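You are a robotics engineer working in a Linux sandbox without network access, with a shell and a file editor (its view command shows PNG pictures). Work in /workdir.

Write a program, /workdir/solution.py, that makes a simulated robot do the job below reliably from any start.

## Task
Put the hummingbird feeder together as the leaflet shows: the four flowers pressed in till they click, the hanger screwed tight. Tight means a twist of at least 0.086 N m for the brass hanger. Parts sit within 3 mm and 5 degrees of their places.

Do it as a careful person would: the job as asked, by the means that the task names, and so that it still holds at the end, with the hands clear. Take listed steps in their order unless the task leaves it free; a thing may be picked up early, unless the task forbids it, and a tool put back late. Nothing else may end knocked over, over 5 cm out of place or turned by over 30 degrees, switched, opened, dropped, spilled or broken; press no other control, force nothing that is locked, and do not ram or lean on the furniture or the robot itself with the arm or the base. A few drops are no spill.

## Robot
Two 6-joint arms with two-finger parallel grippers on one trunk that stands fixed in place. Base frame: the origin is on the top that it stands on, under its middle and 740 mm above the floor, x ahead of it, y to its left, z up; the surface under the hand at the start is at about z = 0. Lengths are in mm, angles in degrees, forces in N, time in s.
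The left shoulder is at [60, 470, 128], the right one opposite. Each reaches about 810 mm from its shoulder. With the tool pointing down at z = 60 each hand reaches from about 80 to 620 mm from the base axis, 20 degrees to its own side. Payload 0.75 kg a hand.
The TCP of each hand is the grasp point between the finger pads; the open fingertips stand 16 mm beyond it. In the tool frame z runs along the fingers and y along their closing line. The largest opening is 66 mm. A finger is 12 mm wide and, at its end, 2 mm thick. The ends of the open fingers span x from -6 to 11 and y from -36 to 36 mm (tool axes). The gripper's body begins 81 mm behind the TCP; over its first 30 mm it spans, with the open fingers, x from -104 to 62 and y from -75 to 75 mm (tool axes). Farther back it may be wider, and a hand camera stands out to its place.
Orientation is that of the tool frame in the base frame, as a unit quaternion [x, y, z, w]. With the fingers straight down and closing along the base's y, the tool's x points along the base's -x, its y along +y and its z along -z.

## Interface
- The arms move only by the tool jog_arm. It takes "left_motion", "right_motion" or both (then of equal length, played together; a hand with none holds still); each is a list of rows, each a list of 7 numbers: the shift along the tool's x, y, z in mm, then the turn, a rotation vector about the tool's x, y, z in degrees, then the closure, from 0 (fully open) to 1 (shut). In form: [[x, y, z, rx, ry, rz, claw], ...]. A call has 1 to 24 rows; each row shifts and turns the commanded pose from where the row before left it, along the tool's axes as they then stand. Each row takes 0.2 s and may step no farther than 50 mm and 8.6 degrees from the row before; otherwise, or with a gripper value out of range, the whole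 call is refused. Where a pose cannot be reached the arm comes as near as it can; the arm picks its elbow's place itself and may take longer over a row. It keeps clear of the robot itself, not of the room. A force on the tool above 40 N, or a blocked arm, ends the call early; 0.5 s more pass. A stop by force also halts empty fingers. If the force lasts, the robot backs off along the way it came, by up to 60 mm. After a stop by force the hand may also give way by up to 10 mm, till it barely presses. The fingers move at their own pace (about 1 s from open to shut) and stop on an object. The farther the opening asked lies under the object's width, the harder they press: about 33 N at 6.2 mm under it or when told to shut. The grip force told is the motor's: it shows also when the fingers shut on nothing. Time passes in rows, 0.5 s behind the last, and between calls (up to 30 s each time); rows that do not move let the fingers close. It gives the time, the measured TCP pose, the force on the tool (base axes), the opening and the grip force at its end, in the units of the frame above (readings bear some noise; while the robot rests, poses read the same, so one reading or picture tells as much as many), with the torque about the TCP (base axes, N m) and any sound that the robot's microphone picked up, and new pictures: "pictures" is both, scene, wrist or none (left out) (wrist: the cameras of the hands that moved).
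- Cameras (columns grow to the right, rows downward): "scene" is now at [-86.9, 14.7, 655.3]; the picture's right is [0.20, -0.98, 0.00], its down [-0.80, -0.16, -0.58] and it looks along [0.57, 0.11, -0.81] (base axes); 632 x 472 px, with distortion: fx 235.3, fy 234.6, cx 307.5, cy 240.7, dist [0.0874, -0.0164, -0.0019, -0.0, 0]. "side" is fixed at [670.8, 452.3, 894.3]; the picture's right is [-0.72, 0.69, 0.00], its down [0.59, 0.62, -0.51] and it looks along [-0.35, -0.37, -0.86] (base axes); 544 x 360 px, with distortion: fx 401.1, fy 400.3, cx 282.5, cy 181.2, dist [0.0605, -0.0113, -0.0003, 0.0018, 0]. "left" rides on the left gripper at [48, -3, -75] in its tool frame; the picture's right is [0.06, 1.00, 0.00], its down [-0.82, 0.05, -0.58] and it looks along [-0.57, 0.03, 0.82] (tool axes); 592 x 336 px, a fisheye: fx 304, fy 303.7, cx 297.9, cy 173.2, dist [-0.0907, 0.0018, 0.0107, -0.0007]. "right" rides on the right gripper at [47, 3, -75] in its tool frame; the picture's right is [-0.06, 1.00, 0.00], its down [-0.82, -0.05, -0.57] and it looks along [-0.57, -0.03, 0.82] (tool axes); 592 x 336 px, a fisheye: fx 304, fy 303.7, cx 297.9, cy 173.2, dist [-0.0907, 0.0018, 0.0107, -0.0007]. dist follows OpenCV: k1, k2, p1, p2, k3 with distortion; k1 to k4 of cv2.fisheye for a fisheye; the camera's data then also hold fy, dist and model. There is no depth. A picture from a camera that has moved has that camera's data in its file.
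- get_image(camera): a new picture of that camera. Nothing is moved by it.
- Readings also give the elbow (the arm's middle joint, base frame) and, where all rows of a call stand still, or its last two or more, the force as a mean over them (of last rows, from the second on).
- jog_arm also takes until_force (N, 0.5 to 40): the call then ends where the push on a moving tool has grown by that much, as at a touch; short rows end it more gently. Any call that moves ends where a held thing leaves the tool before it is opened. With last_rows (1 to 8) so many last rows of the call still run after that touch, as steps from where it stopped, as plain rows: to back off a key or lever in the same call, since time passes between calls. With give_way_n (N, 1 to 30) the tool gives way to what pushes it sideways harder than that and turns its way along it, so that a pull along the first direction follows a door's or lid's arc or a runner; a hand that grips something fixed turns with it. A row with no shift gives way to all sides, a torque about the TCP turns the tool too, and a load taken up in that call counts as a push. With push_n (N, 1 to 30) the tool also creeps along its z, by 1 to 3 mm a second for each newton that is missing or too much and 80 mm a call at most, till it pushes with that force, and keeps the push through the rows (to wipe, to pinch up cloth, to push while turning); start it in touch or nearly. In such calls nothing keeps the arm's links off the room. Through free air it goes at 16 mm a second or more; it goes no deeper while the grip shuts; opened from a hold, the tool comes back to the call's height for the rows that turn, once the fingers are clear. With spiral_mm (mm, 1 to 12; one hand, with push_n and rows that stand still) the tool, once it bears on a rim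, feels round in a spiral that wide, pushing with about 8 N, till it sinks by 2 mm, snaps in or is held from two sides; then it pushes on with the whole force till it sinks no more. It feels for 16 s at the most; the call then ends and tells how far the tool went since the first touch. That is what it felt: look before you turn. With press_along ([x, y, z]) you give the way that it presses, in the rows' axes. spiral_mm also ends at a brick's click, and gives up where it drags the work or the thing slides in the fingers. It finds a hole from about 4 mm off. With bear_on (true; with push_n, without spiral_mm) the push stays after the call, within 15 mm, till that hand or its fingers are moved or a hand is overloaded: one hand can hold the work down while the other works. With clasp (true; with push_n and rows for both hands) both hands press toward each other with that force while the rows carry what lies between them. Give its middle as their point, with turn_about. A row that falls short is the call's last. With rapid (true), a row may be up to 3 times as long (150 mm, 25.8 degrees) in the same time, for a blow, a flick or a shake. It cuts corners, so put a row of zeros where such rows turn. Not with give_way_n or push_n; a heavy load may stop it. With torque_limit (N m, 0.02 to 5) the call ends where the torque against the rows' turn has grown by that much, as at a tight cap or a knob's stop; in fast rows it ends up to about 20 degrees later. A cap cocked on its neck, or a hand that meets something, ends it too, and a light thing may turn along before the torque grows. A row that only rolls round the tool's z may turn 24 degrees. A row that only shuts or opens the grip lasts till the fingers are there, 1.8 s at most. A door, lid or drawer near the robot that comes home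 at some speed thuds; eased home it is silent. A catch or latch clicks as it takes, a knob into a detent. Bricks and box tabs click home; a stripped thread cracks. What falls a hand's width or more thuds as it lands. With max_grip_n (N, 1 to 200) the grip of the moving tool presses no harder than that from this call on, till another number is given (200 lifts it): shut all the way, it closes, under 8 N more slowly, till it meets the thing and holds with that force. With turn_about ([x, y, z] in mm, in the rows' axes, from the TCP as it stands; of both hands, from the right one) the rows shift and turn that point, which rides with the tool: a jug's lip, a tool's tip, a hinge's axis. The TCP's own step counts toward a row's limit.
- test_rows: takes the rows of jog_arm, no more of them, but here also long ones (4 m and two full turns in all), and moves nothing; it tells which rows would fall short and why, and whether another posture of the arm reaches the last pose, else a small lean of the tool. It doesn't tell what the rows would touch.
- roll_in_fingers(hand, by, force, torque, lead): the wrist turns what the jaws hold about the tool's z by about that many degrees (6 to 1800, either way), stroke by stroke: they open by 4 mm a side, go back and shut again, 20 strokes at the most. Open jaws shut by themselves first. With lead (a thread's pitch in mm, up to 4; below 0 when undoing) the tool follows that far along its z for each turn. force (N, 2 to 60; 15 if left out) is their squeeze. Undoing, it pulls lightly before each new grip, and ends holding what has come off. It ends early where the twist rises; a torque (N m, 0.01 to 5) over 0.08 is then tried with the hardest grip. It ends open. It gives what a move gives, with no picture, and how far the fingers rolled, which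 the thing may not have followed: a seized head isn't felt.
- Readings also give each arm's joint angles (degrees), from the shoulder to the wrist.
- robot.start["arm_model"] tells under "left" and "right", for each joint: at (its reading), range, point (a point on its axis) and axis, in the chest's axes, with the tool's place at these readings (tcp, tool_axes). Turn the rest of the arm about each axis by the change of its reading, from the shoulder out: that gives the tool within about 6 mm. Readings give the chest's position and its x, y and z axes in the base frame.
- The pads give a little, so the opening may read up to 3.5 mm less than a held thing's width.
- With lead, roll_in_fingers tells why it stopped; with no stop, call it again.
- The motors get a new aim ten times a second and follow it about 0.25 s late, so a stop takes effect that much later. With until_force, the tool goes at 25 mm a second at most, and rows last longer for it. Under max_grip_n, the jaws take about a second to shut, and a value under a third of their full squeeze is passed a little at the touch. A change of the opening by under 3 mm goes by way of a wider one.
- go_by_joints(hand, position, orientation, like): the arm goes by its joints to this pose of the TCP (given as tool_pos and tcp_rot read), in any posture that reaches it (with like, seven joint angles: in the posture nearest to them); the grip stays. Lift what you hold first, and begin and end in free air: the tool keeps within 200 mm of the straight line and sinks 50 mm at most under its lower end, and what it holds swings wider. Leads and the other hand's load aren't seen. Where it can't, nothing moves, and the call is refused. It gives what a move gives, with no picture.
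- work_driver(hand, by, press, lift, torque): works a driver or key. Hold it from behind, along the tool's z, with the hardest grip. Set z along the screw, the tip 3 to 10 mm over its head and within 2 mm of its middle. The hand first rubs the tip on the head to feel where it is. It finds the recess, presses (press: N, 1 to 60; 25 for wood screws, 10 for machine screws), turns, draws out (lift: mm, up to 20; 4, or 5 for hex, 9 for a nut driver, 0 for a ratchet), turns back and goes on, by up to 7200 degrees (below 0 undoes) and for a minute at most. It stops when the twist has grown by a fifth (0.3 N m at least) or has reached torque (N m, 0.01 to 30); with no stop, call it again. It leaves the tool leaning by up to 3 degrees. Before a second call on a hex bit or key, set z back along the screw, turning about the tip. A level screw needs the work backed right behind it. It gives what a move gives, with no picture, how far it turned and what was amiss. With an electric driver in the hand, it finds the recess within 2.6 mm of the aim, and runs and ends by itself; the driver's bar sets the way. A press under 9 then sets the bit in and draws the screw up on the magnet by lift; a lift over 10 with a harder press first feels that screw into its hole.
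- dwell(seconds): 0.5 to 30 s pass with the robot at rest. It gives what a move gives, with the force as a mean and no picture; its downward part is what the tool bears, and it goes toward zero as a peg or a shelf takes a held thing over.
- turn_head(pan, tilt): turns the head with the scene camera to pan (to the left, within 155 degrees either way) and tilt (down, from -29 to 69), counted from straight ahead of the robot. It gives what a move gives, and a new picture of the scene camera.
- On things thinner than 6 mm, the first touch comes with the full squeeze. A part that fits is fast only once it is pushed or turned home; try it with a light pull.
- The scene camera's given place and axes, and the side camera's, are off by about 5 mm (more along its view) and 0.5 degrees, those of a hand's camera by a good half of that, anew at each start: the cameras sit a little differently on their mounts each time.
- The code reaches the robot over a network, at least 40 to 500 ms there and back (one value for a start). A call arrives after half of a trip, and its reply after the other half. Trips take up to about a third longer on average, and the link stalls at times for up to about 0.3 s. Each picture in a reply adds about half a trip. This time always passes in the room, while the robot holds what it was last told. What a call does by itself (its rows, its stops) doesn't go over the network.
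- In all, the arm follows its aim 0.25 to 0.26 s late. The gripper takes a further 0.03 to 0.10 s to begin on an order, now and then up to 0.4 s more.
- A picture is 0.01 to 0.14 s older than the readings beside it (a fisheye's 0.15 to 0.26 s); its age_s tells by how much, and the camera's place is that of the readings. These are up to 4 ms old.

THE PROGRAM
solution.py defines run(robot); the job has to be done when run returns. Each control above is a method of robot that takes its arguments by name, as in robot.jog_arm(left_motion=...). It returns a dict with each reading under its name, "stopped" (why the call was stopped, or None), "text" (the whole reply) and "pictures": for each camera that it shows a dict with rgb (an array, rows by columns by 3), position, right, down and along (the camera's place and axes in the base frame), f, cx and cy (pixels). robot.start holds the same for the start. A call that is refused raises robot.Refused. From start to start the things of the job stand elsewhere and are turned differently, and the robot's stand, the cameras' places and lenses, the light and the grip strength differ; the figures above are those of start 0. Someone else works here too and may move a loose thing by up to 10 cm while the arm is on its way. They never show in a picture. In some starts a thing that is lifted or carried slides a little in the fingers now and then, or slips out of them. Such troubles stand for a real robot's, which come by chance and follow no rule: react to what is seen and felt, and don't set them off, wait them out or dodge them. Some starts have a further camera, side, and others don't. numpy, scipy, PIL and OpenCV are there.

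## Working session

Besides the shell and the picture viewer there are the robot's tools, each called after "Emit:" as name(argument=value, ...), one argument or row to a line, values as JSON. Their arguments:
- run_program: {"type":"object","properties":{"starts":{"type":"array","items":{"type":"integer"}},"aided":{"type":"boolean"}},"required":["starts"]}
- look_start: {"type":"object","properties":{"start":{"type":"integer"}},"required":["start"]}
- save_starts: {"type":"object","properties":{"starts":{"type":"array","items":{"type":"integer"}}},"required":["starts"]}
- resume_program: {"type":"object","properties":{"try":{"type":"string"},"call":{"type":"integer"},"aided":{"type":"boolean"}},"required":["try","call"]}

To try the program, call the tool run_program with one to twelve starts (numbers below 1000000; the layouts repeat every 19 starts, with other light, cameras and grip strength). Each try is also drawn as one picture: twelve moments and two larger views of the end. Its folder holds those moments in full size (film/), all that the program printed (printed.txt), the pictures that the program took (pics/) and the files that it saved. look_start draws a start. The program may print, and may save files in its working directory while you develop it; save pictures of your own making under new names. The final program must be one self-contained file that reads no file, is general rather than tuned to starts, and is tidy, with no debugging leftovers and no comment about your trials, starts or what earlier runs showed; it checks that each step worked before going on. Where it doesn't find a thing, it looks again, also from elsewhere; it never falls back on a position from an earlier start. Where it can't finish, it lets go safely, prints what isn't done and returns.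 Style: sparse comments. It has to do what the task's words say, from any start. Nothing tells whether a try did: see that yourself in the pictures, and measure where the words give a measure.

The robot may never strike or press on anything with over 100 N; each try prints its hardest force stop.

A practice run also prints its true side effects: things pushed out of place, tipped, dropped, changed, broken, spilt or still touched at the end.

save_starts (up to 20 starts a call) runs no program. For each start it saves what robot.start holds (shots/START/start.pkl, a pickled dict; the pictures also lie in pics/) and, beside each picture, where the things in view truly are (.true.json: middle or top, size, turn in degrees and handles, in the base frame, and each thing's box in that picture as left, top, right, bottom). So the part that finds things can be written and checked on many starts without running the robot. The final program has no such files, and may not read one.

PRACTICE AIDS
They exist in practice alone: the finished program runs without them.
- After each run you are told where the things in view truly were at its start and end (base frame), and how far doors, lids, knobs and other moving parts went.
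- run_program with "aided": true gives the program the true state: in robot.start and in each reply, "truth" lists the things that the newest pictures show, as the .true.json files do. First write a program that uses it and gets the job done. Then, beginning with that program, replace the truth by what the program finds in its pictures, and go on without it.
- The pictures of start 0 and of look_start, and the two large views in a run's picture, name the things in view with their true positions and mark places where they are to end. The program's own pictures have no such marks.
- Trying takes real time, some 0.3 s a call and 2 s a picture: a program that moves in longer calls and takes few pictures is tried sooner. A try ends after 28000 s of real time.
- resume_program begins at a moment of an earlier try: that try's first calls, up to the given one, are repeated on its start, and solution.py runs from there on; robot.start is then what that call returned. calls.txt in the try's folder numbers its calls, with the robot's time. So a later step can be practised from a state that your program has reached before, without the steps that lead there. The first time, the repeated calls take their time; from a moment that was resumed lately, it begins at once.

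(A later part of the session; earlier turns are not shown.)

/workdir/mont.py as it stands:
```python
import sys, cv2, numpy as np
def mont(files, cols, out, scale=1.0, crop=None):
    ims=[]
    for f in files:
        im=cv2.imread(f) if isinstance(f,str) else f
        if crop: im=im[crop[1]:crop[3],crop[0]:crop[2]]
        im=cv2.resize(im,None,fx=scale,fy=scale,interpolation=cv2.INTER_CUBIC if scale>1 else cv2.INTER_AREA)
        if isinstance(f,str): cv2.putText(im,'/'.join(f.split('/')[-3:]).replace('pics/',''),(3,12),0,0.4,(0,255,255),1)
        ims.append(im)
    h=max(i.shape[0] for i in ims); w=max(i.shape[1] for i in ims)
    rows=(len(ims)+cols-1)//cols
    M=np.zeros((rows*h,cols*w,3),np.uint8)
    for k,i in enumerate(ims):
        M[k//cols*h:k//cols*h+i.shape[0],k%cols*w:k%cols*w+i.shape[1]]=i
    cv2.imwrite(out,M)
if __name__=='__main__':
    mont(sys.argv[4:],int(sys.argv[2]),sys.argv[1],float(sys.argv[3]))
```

View /workdir/v/a.png

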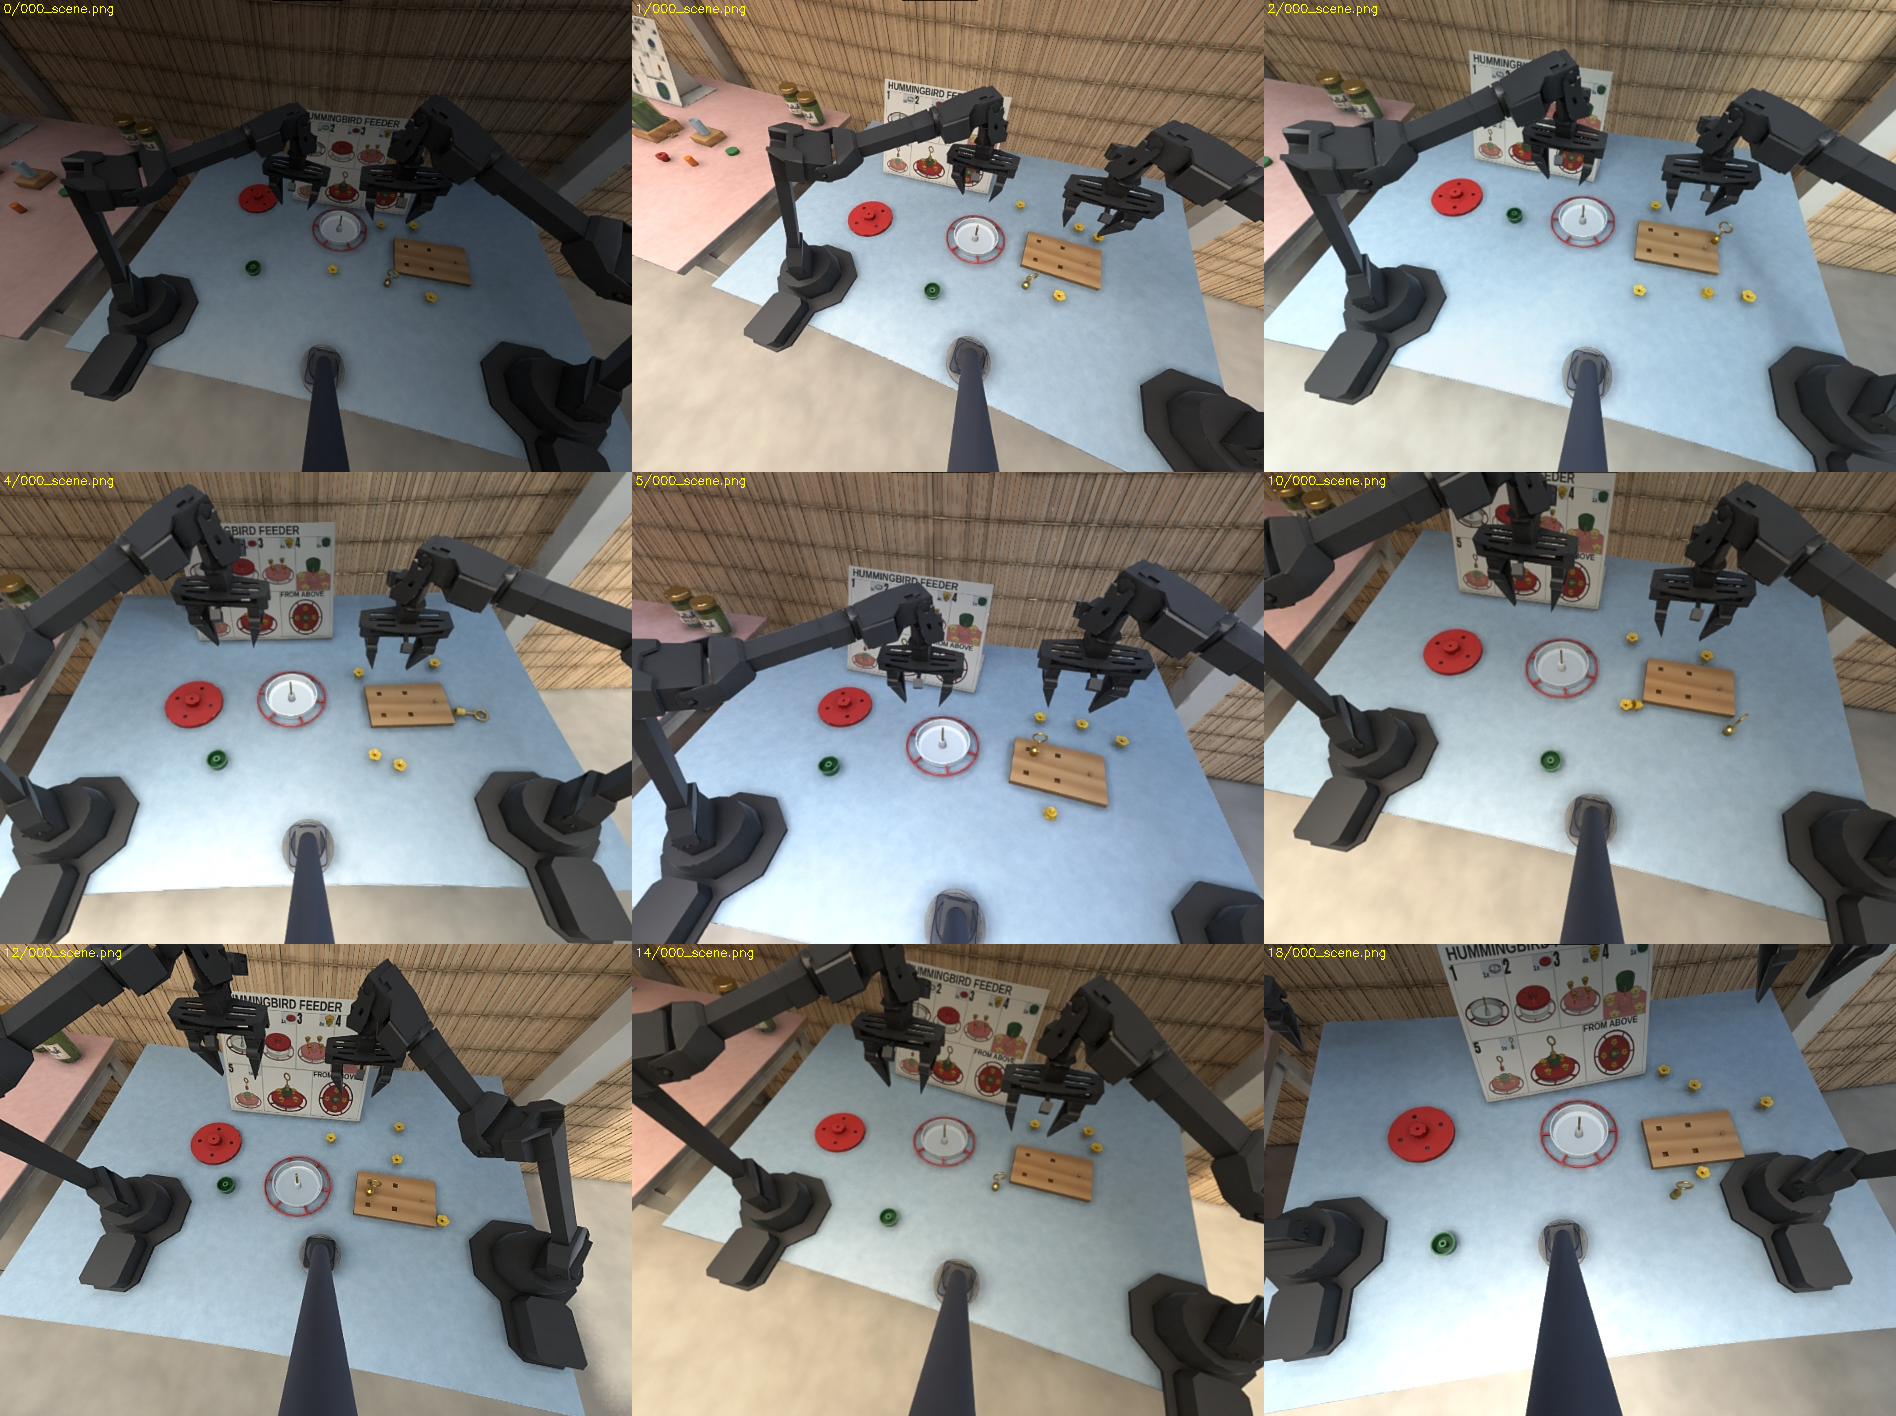

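```bash
cd /workdir; cat > solution.py <<'E'
import numpy as np, pickle
from scipy.spatial.transform import Rotation as Rot

def pose(r, h):
    return np.array(r[h+'_tool_pos'], float), Rot.from_quat(r[h+'_tcp_rot']).as_matrix()

def down(yaw=0, pitch=0):
    return Rot.from_euler('z', yaw, degrees=True).as_matrix() @ Rot.from_euler('y', -pitch, degrees=True).as_matrix() @ np.diag([-1., 1, -1])

class B:
    def __init__(s, robot):
        s.robot = robot; s.r = robot.start
        s.cmd = {h: pose(s.r, h) for h in ('left', 'right')}
        s.claw = {'left': 0, 'right': 0}
    def move(s, h, p, R, step=35, **k):
        p0, R0 = s.cmd[h]
        p = np.array(p, float)
        rv = Rot.from_matrix(R0.T @ R).as_rotvec()
        n = int(max(1, np.ceil(np.linalg.norm(p-p0)/step), np.ceil(np.degrees(np.linalg.norm(rv))/8)))
        rows = []
        for i in range(n):
            Ri = R0 @ Rot.from_rotvec(rv*i/n).as_matrix()
            rows.append([*(Ri.T @ (p-p0)/n), *np.degrees(rv/n), s.claw[h]])
        rows = [[float(x) for x in r] for r in rows]
        while rows:
            s.r = s.robot.jog_arm(**{h+'_motion': rows[:24]}, **k)
            rows = rows[24:]
        s.cmd[h] = (p, R)
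        q, Q = pose(s.r, h)
        print(h, 'cmd', p.round(1), 'err', (q-p).round(1), np.degrees(Rot.from_matrix(Q @ R.T).as_rotvec()).round(2), s.r['stopped'], s.r[h+'_wrist_force'], s.r[h+'_joint angles'])
        return s.r

def run(robot):
    b = B(robot)
    T = {}
    for t in robot.start['truth']:
        T.setdefault(t['name'], []).append(t)
    print(robot.start['truth'])
    L = np.array(T['feeder leaflet'][0]['centre'])
    b.move('right', [280, -280, 250], down())
    b.move('left', [L[0]-250, L[1]+100, 200], down(0, 35))
    print(b.r['text'])
    r = robot.get_image(camera='left'); print(r['text'], r.keys())
    b.move('left', [L[0]-200, L[1]+100, 260], down(0, 15)); robot.get_image(camera='left')
    b.move('left', [L[0]-200, L[1]-0, 260], down(0, 15)); robot.get_image(camera='left')
    b.move('left', [L[0]-200, L[1]-100, 260], down(0, 15)); robot.get_image(camera='left')
    b.move('left', [L[0]-200, L[1]-100, 160], down(0, 15)); robot.get_image(camera='left')
    b.move('left', [L[0]-200, L[1]+80, 160], down(0, 15)); robot.get_image(camera='left')
    for n, z in (('feeder basin', 110), ('feeder cover', 60), ('ant guard cup', 50)):
        c = np.array(T[n][0]['centre'])
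        b.move('left', [c[0], c[1], 160], down())
        robot.get_image(camera='left')
        b.move('left', [c[0], c[1], z], down())
        robot.get_image(camera='left')
        b.move('left', [c[0]-40, c[1], z+10], down(0, 20))
        robot.get_image(camera='left')
        b.move('left', [c[0], c[1], 160], down())
    b.move('left', [300, 350, 250], down())
    for t in T['feeder flower'] + T['brass hanger']:
        c = np.array(t['centre']); z = t['foot_top_z'][1]+25
        b.move('right', [c[0], c[1], 160], down())
        b.move('right', [c[0], c[1], z], down())
        robot.get_image(camera='right')
        b.move('right', [c[0]-30, c[1], z], down(0, 25))
        robot.get_image(camera='right')
        b.move('right', [c[0], c[1], 160], down())
E
```

```text
(no output)
```

Emit:
run_program(
  starts=[2],
  aided=true,
)

```text
start 2: the program ran to its end; ended at 82 s after 65 calls; force stops 0; side effects: none; picture: runs/002_start2/film.png
truly, at the start (base frame, mm): feeder basin middle [402.0, 85.0, 39.0], turned -21.0 degrees; feeder cover middle [413.0, 483.0, 14.0], turned 17.0 degrees; ant guard cup middle [376.0, 285.0, 11.0], turned -107.0 degrees; brass hanger middle [400.0, -278.0, 58.0], turned 50.0 degrees; feeder flower middle [248.0, -258.0, 12.0], turned -168.0 degrees; feeder flower middle [496.0, -118.0, 12.0], turned 142.0 degrees; feeder flower middle [253.0, -342.0, 12.0], turned 149.0 degrees; feeder flower middle [211.0, -93.0, 12.0], turned 151.0 degrees; drying board middle [370.0, -180.0, 14.0], turned -90.0 degrees; feeder leaflet middle [675.0, 286.0, 133.0], turned -93.0 degrees
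truly, at the end (base frame, mm): feeder basin middle [402.0, 85.0, 39.0], turned -21.0 degrees; feeder cover middle [413.0, 483.0, 14.0], turned 17.0 degrees; ant guard cup middle [376.0, 285.0, 11.0], turned -107.0 degrees; brass hanger middle [400.0, -278.0, 58.0], turned 50.0 degrees; feeder flower middle [248.0, -258.0, 12.0], turned -168.0 degrees; feeder flower middle [496.0, -118.0, 12.0], turned 142.0 degrees; feeder flower middle [253.0, -342.0, 12.0], turned 149.0 degrees; feeder flower middle [211.0, -93.0, 12.0], turned 151.0 degrees; drying board middle [370.0, -180.0, 14.0], turned -90.0 degrees; feeder leaflet middle [675.0, 286.0, 133.0], turned -93.0 degrees
 -0.23] None [0.7, 0.8, 2.8] [48.4, -3.5, 0.0, 129.8, 0.2, 53.1, 48.5]
right cmd [ 218. -258.   49.] err [1.9 2.  1.4] [ 0.43 -0.07 -0.37] None [2.7, 4.9, -1.3] [70.6, -10.3, 0.0, 142.8, -34.9, 44.1, 95.7]
right cmd [ 248. -258.  160.] err [ 1.2 -0.5 -1.8] [ 0.23 -0.46  0.11] None [-3.9, -3.3, -1.9] [48.4, -12.8, 0.0, 117.4, -0.2, 74.9, 48.2]
right cmd [ 496. -118.  160.] err [-1.8  2.7  1.3] [ 0.34 -0.34 -0.11] None [-2.5, -1.0, 0.7] [39.2, 54.2, 0.0, 15.2, 0.1, 110.2, 39.3]
right cmd [ 496. -118.   49.] err [-6.2 -0.7 -7.8] [-0.46  0.57  0.  ] None [8.3, 7.9, 0.0] [39.2, 47.5, 0.0, 51.2, 0.1, 82.0, 39.2]
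right cmd [ 466. -118.   49.] err [-2.4 -1.7 -9.2] [-0.67  1.21 -0.15] None [6.7, 5.8, -1.3] [47.5, 31.5, 0.0, 84.2, -23.2, 50.5, 60.1]
right cmd [ 496. -118.  160.] err [-1.3  0.  -0.7] [ 0.   -0.11 -0.23] None [-5.5, -4.6, 0.1] [39.0, 53.6, 0.0, 16.8, 0.0, 109.6, 39.2]
right cmd [ 253. -342.  160.] err [0.5 2.5 0.3] [ 0.34 -0.34 -0.11] None [3.4, 3.1, 0.5] [33.8, -22.6, 0.0, 125.7, 0.2, 76.5, 33.8]
right cmd [ 253. -342.   49.] err [-0.1  2.4  6.9] [ 0.57 -0.57 -0.11] None [-0.3, 0.5, 2.4] [33.9, -13.4, 0.0, 139.8, 0.2, 52.8, 33.8]
right cmd [ 223. -342.   49.] err [-1.1  1.6  1.6] [ 0.93 -0.18 -0.5 ] None [3.0, 3.0, -0.5] [58.9, -26.8, 0.0, 156.4, -33.0, 41.1, 82.9]
right cmd [ 253. -342.  160.] err [-6.1 -0.9 -1.6] [ 0.34 -0.46  0.  ] None [-4.3, -1.4, -1.8] [34.2, -24.1, 0.0, 127.2, 0.1, 76.4, 34.1]
right cmd [211. -93. 160.] err [-3.  -4.6 -3.9] [-0.23 -0.34  0.11] None [-2.5, -5.9, -2.3] [68.5, 9.2, 0.0, 92.1, -0.3, 78.7, 68.4]
right cmd [211. -93.  49.] err [-0.7  1.9  4.2] [ 0.46 -0.57  0.11] None [1.0, 1.0, 3.2] [68.5, 16.6, 0.0, 102.4, -0.4, 60.3, 68.5]
right cmd [181. -93.  49.] err [-0.5  1.4 -4.3] [-0.27 -0.07  0.17] None [1.4, 4.6, -1.4] [84.6, 15.5, 0.0, 110.3, -30.6, 56.0, 102.1]
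right cmd [211. -93. 160.] err [-4.4 -1.2 -6.9] [-0.92 -0.34  0.11] None [-1.7, -2.3, -3.5] [69.0, 10.3, 0.0, 91.2, -0.6, 79.2, 69.0]
right cmd [ 400. -278.  160.] err [-5.  -2.5 -1.5] [ 0.46  0.23 -0.23] None [-6.2, -2.4, -1.7] [29.3, 6.2, 0.0, 95.7, 0.5, 78.2, 29.3]
right cmd [ 400. -278.  124.] err [-0.8 -0.1  3.5] [ 0.8  -0.46 -0.11] None [0.9, -0.4, 2.8] [29.3, 8.0, 0.0, 99.4, 0.5, 71.9, 29.2]
right cmd [ 370. -278.  124.] err [-2.1  0.9 -2.3] [ 0.32  0.63 -0.4 ] None [4.2, 2.9, 0.1] [40.5, -6.5, 0.0, 122.0, -21.2, 47.4, 53.0]
right cmd [ 400. -278.  160.] err [-5.7 -3.1 -0.9] [0.23 0.   0.11] None [-5.2, -2.0, -2.2] [29.4, 5.9, 0.0, 95.9, 0.1, 78.1, 29.3]
```

```bash
cd /workdir; ls runs/002_start2 runs/002_start2/pics | head -80; head -c 5000 runs/002_start2/printed.txt; python3 mont.py v/a.png 2 1.5 $(ls runs/002_start2/pics/*left.png | head -7 | tail -6)
```

```text
runs/002_start2:
calls.txt
film
film.png
pics
printed.txt
solution.py

runs/002_start2/pics:
000_left.json
000_left.png
000_right.json
000_right.png
000_scene.json
000_scene.png
000_side.json
000_side.png
003_left.json
003_left.png
006_left.json
006_left.png
008_left.json
008_left.png
010_left.json
010_left.png
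013_left.json
013_left.png
015_left.json
015_left.png
018_left.json
018_left.png
020_left.json
020_left.png
022_left.json
022_left.png
026_left.json
026_left.png
029_left.json
029_left.png
031_left.json
031_left.png
035_left.json
035_left.png
037_left.json
037_left.png
039_left.json
039_left.png
045_right.json
045_right.png
048_right.json
048_right.png
053_right.json
053_right.png
055_right.json
055_right.png
060_right.json
060_right.png
062_right.json
062_right.png
067_right.json
067_right.png
070_right.json
070_right.png
075_right.json
075_right.png
077_right.json
077_right.png
[{'name': 'feeder basin', 'centre': [402.0, 85.0, 39.0], 'size': [190.0, 187.0, 78.0], 'yaw': -21.0, 'tilt': 0, 'foot_top_z': [0.0, 78.0]}, {'name': 'feeder cover', 'centre': [413.0, 483.0, 14.0], 'size': [153.0, 153.0, 28.0], 'yaw': 17.0, 'tilt': 0, 'foot_top_z': [0.0, 28.0]}, {'name': 'ant guard cup', 'centre': [376.0, 285.0, 11.0], 'size': [48.0, 48.0, 22.0], 'yaw': -107.0, 'tilt': 0, 'foot_top_z': [0.0, 22.0]}, {'name': 'brass hanger', 'centre': [400.0, -278.0, 58.0], 'size': [36.0, 19.0, 83.0], 'yaw': 50.0, 'tilt': 0, 'foot_top_z': [16.0, 99.0]}, {'name': 'feeder flower', 'centre': [248.0, -258.0, 12.0], 'size': [28.0, 28.0, 24.0], 'yaw': -168.0, 'tilt': 180, 'foot_top_z': [0.0, 24.0]}, {'name': 'feeder flower', 'centre': [496.0, -118.0, 12.0], 'size': [28.0, 28.0, 24.0], 'yaw': 142.0, 'tilt': 0, 'foot_top_z': [0.0, 24.0]}, {'name': 'feeder flower', 'centre': [253.0, -342.0, 12.0], 'size': [28.0, 28.0, 24.0], 'yaw': 149.0, 'tilt': 0, 'foot_top_z': [0.0, 24.0]}, {'name': 'feeder flower', 'centre': [211.0, -93.0, 12.0], 'size': [28.0, 28.0, 24.0], 'yaw': 151.0, 'tilt': 0, 'foot_top_z': [0.0, 24.0]}, {'name': 'drying board', 'centre': [370.0, -180.0, 14.0], 'size': [210.0, 130.0, 28.0], 'yaw':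 -90.0, 'tilt': 0, 'foot_top_z': [0.0, 28.0]}, {'name': 'feeder leaflet', 'centre': [675.0, 286.0, 133.0], 'size': [420.0, 193.0, 265.0], 'yaw': -93.0, 'tilt': 0, 'foot_top_z': [0.0, 265.0]}]
right cmd [ 280. -280.  250.] err [1.4 3.5 0.7] [ 0.11  0.   -0.34] None [3.2, 4.4, 2.7] [41.2, -12.3, 0.0, 99.1, 0.1, 93.2, 41.4]
left cmd [425. 386. 200.] err [ 1.5 -0.2 -0.9] [-0.86  0.56  0.45] None [5.2, -3.3, 0.6] [18.1, -16.0, 0.0, 119.2, -13.9, 44.5, 26.0]
clock: 4.3
left_tool_pos: [426.5, 385.8, 199.1]
left_tcp_rot: [-0.006, 0.955, -0.006, 0.296]
left_wrist_force: [5.2, -3.3, 0.6]
left_torque: [-0.03, -0.01, 0.08]
left_grip_width: 66.1
left_gripper_force: 0.0
left_joint angles: [18.1, -16.0, 0.0, 119.2, -13.9, 44.5, 26.0]
left_elbow: [35.1, 479.8, 431.6]
right_tool_pos: [280.2, -277.3, 250.2]
right_tcp_rot: [0.002, 1.0, 0.0, -0.001]
right_wrist_force: [2.8, 4.2, 2.5]
right_torque: [0.0, -0.06, -0.09]
right_grip_width: 66.1
right_gripper_force: 0.1
right_joint angles: [41.1, -12.4, 0.0, 99.4, 0.1, 93.2, 41.3]
right_elbow: [53.6, -475.7, 432.6]
left joints allow a turn about the tool's z of: [200.0, -150.0]
chest position: [-0.0, 0.1, 127.8]
chest axes: [[1.0, 0.0, 0.0], [0.0, 1.0, 0.0], [0.0, 0.0, 1.0]]
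head pan, tilt: [12.5, 57.4]
taken dict_keys(['stopped', 'text', 'taken', 'truth', 'pictures'])
left cmd [475. 386. 260.] err [-3.8  2.8 -4.1] [-0.81  0.3   0.01] None [-6.1, 1.2, -3.4] [12.3, 2.0, 0.0, 83.5, -2.5, 80.0, 12.5]
left cmd [475. 286. 260.] err [-4.9  3.  -2.4] [-0.64  0.52 -0.43] None [-6.3, 3.8, -2.9] [26.4, 8.7, 0.0, 74.5, -5.8, 83.5, 26.0]
left cmd [475. 186. 260.] err [-3.5  0.6 -1.6] [-0.28  0.52 -0.5 ] None [-6.4, 5.6, -4.8] [38.0, 21.6, 0.0, 55.5, -8.6, 91.1, 36.4]
left cmd [475. 186. 160.] err [ 0.7 -2.3 -2.9] [-0.15  0.52 -0.6 ] None [4.2, -3.1, 1.4] [37.9, 21.6, 0.0, 75.1, -9.0, 71.8, 39.3]
left cmd [475. 366. 160.] err [ 3.  -1.1 -6. ] [-0.6   0.75  0.15] None [6.7, -2.7, 0.2] [15.7, 6.3, 0.0, 97.6, -3.8, 62.4, 17.2]
left cmd [402.  85. 160.] err [ 2.6  3.8 -0.4] [ 0.23  0.11 -0.34] None [-7.0, 7.6, -2.3] [47.9, 33.5, 0.0, 53.9, 0.0, 92.9, 47.5]
left cmd [402.  85. 110.] err [4.4 1.7 7.6] [-0.34 -0.34 -0.11] None [0.6, -0.3, 2.4] [47.9, 33.7, 0.0, 61.5, 0.0, 84.3, 47.8]
left cmd [362.  85. 120.] err [ 1.1 -0.3 -6.5] [ 0.25  0.66 -0.07] None [4.7, -6.7, 0.7] [58.4, 21.5, 0.0, 84.6, -18.3, 65.0, 64.9]
left cmd [402.  85. 160.] err [ 0.2  1.8 -0.6] [ 0.   -0.11  0.46] None [-6.7, 7.7, -3.6] [48.2, 33.2, 0.0, 54.4, 0.0, 92.4, 48.6]
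left cmd [413. 483. 160.] err [ 1.2 -1.9 -2.9] [-1.15  0.69  0.46] None [5.9, 0.4, 0.8] [-2.4, 1.1, 0.0, 102.4, 1.1, 77.3, -2.3]
left cmd [413. 483.  60.] err [ 0.8 -2.7  1.9] [-1.15 -0.23  0.11] None [1.1, -0.9, 3.7] [-2.4, 7.3, 0.0, 114.1, 1.3, 58.4, -2.9]
left cmd [373. 483.  70.] err [ 0.9 -2.8 -2.8] [-1.15  0.66 -0.09] None [5.1, -0.4, -0.4] [-3.2, -10.0, 0.0, 136.4, 3.8, 34.4, -5.9]
left cmd [413. 483. 160.] err [-7.1  1.5 -2.8] [-1.15  0.    0.  ] None [-5.1, 0.0, -1.6] [-3.0, -0.8, 0.0, 104.7, 1.1, 76.2, -3.4]
left cmd [376. 285. 160.] err [-4.2  1.2  0.1] [-0.57  0.34 -0.23] None [-5.3, 1.9, -1.8] [30.1, 1.9, 0.0, 100.8, 0.8, 77.4, 29.7]
left cmd [376. 285.  50.] err [ 2.4 -2.5  7.1] [-0.92 -0.34  0.11] None [0.8, 0.2, 2.7] [30.1, 10.0, 0.0, 111.4, 0.8, 57.8, 29.8]
left cmd [336. 285.  60.] err [ 1.4  1.2 -0.7] [-0.17  0.55  0.32] None [4.1, -3.9, -1.7] [41.1, -3.3, 0.0, 131.0, -20.3, 39.1, 55.7]
left cmd [376. 285. 160.] err [-3.6  0.1 -2. ] [-0.46  0.   -0.11] None [-5.5, 2.0, -1.9] [30.4, 2.0, 0.0, 101.1, 0.5, 76.7, 30.2]
left cmd [300. 350. 250.] err [ 1.8  0.8 -2.2] [-0.8  -0.11 -0.11] None [3.1, -2.8, 2.8] [25.8, -17.0, 0.0, 104.1, 0.7, 92.6, 25.7]
right cmd [ 248. -258.  160.] err [0.2 0.1 4.7] [ 0.46 -0.23 -0.11] None [2.1, 0.4, 3.0] [48.3, -13.1, 0.0, 116.5
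```

View /workdir/v/a.png

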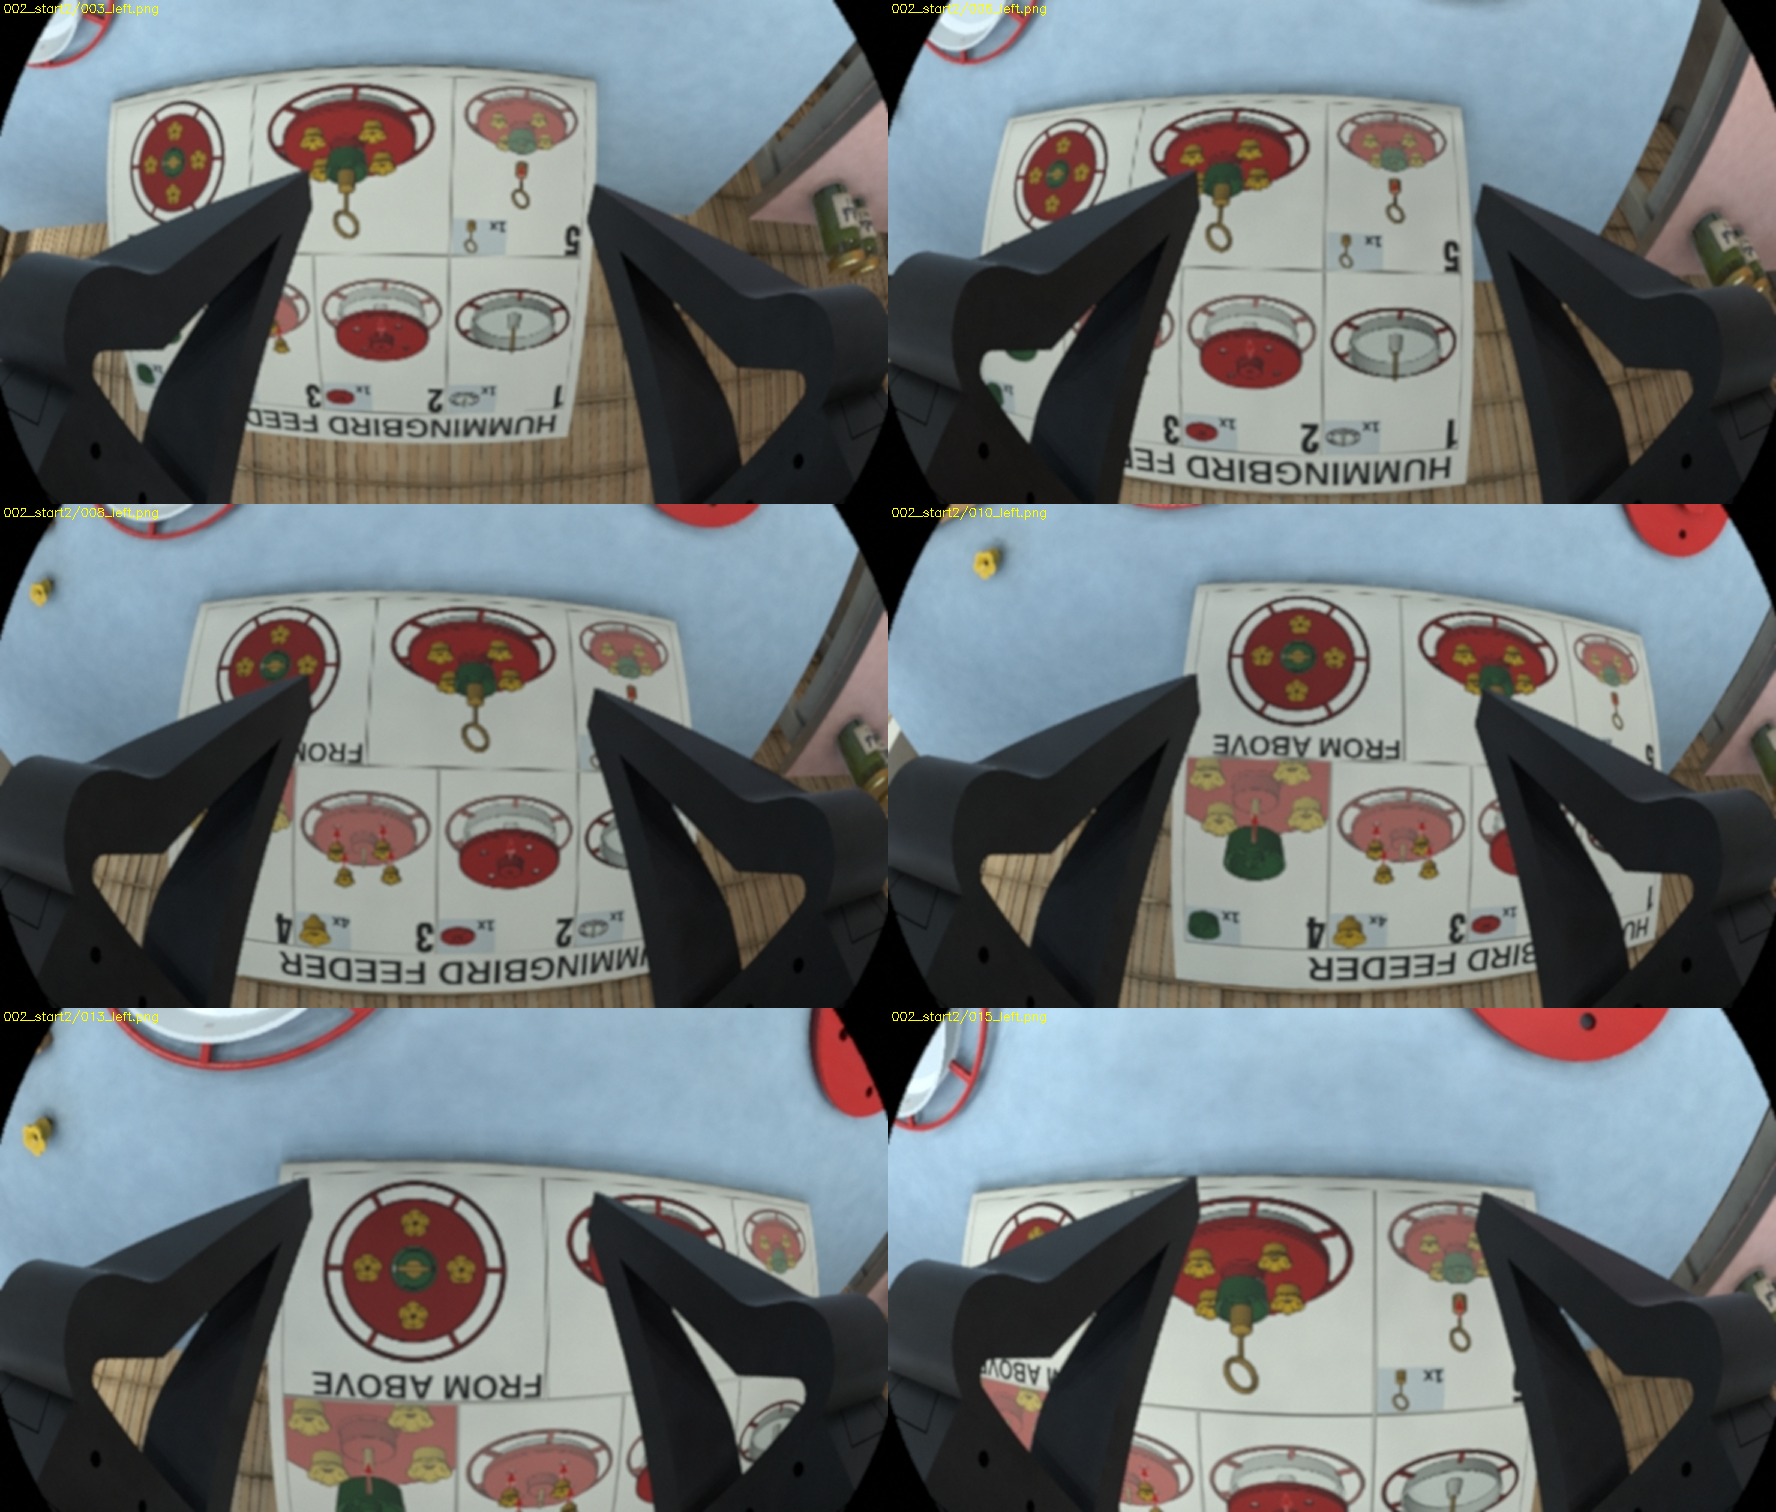

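View /workdir/runs/002_start2/film.png

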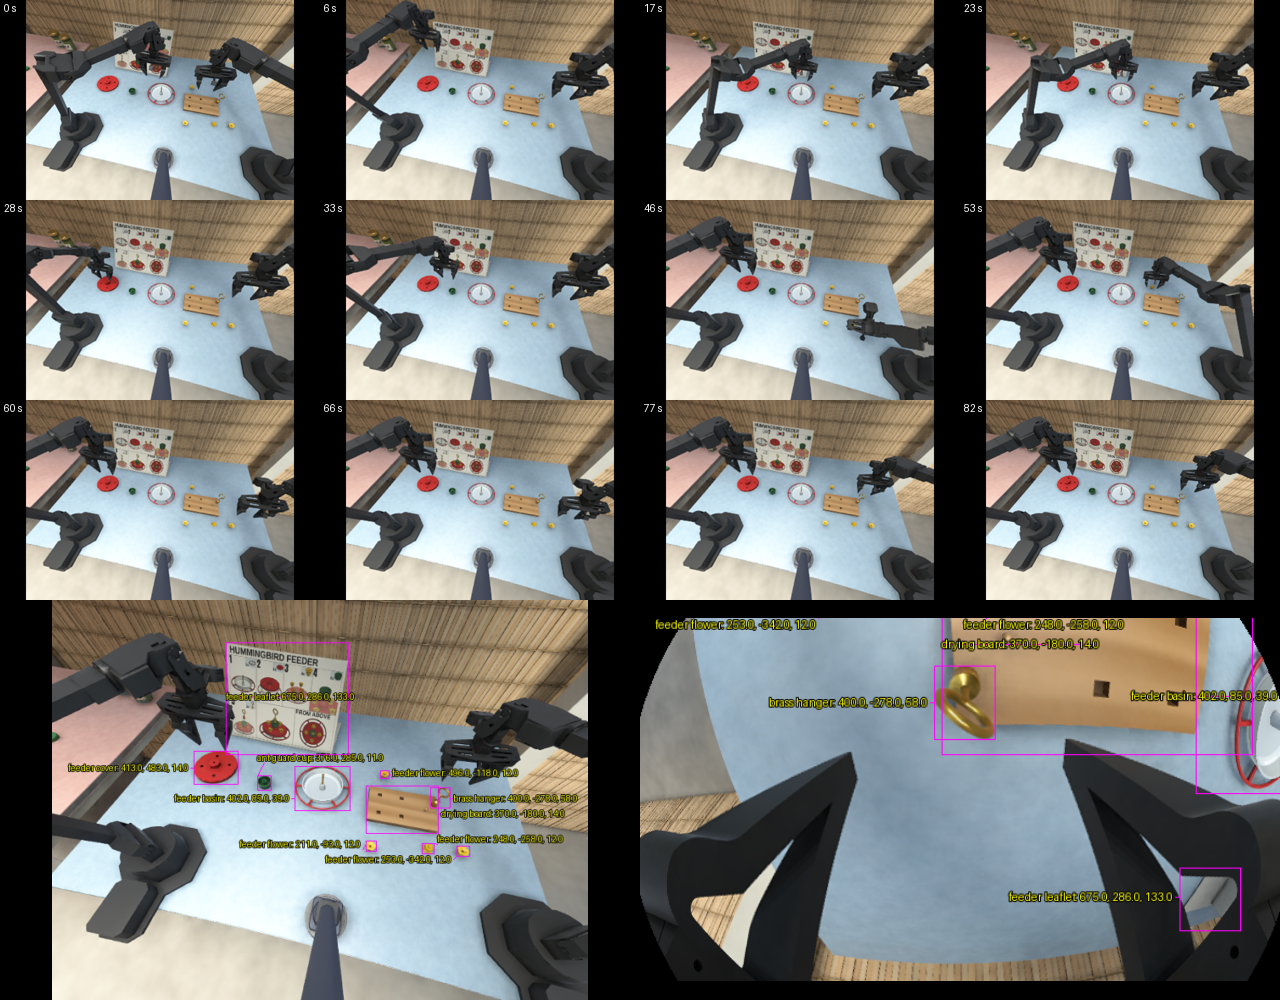

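```bash
cd /workdir; P=runs/002_start2/pics; python3 mont.py v/a.png 3 1 $P/{018,020,022,026,029,031,035,037,039}_left.png; python3 - <<'E'
import sys; sys.path.insert(0,'.')
from mont import mont
import glob
mont(sorted(glob.glob('runs/002_start2/pics/*right.png'))[1:],4,'v/b.png',2,crop=(180,0,420,200))
E
```

```text
(no output)
```

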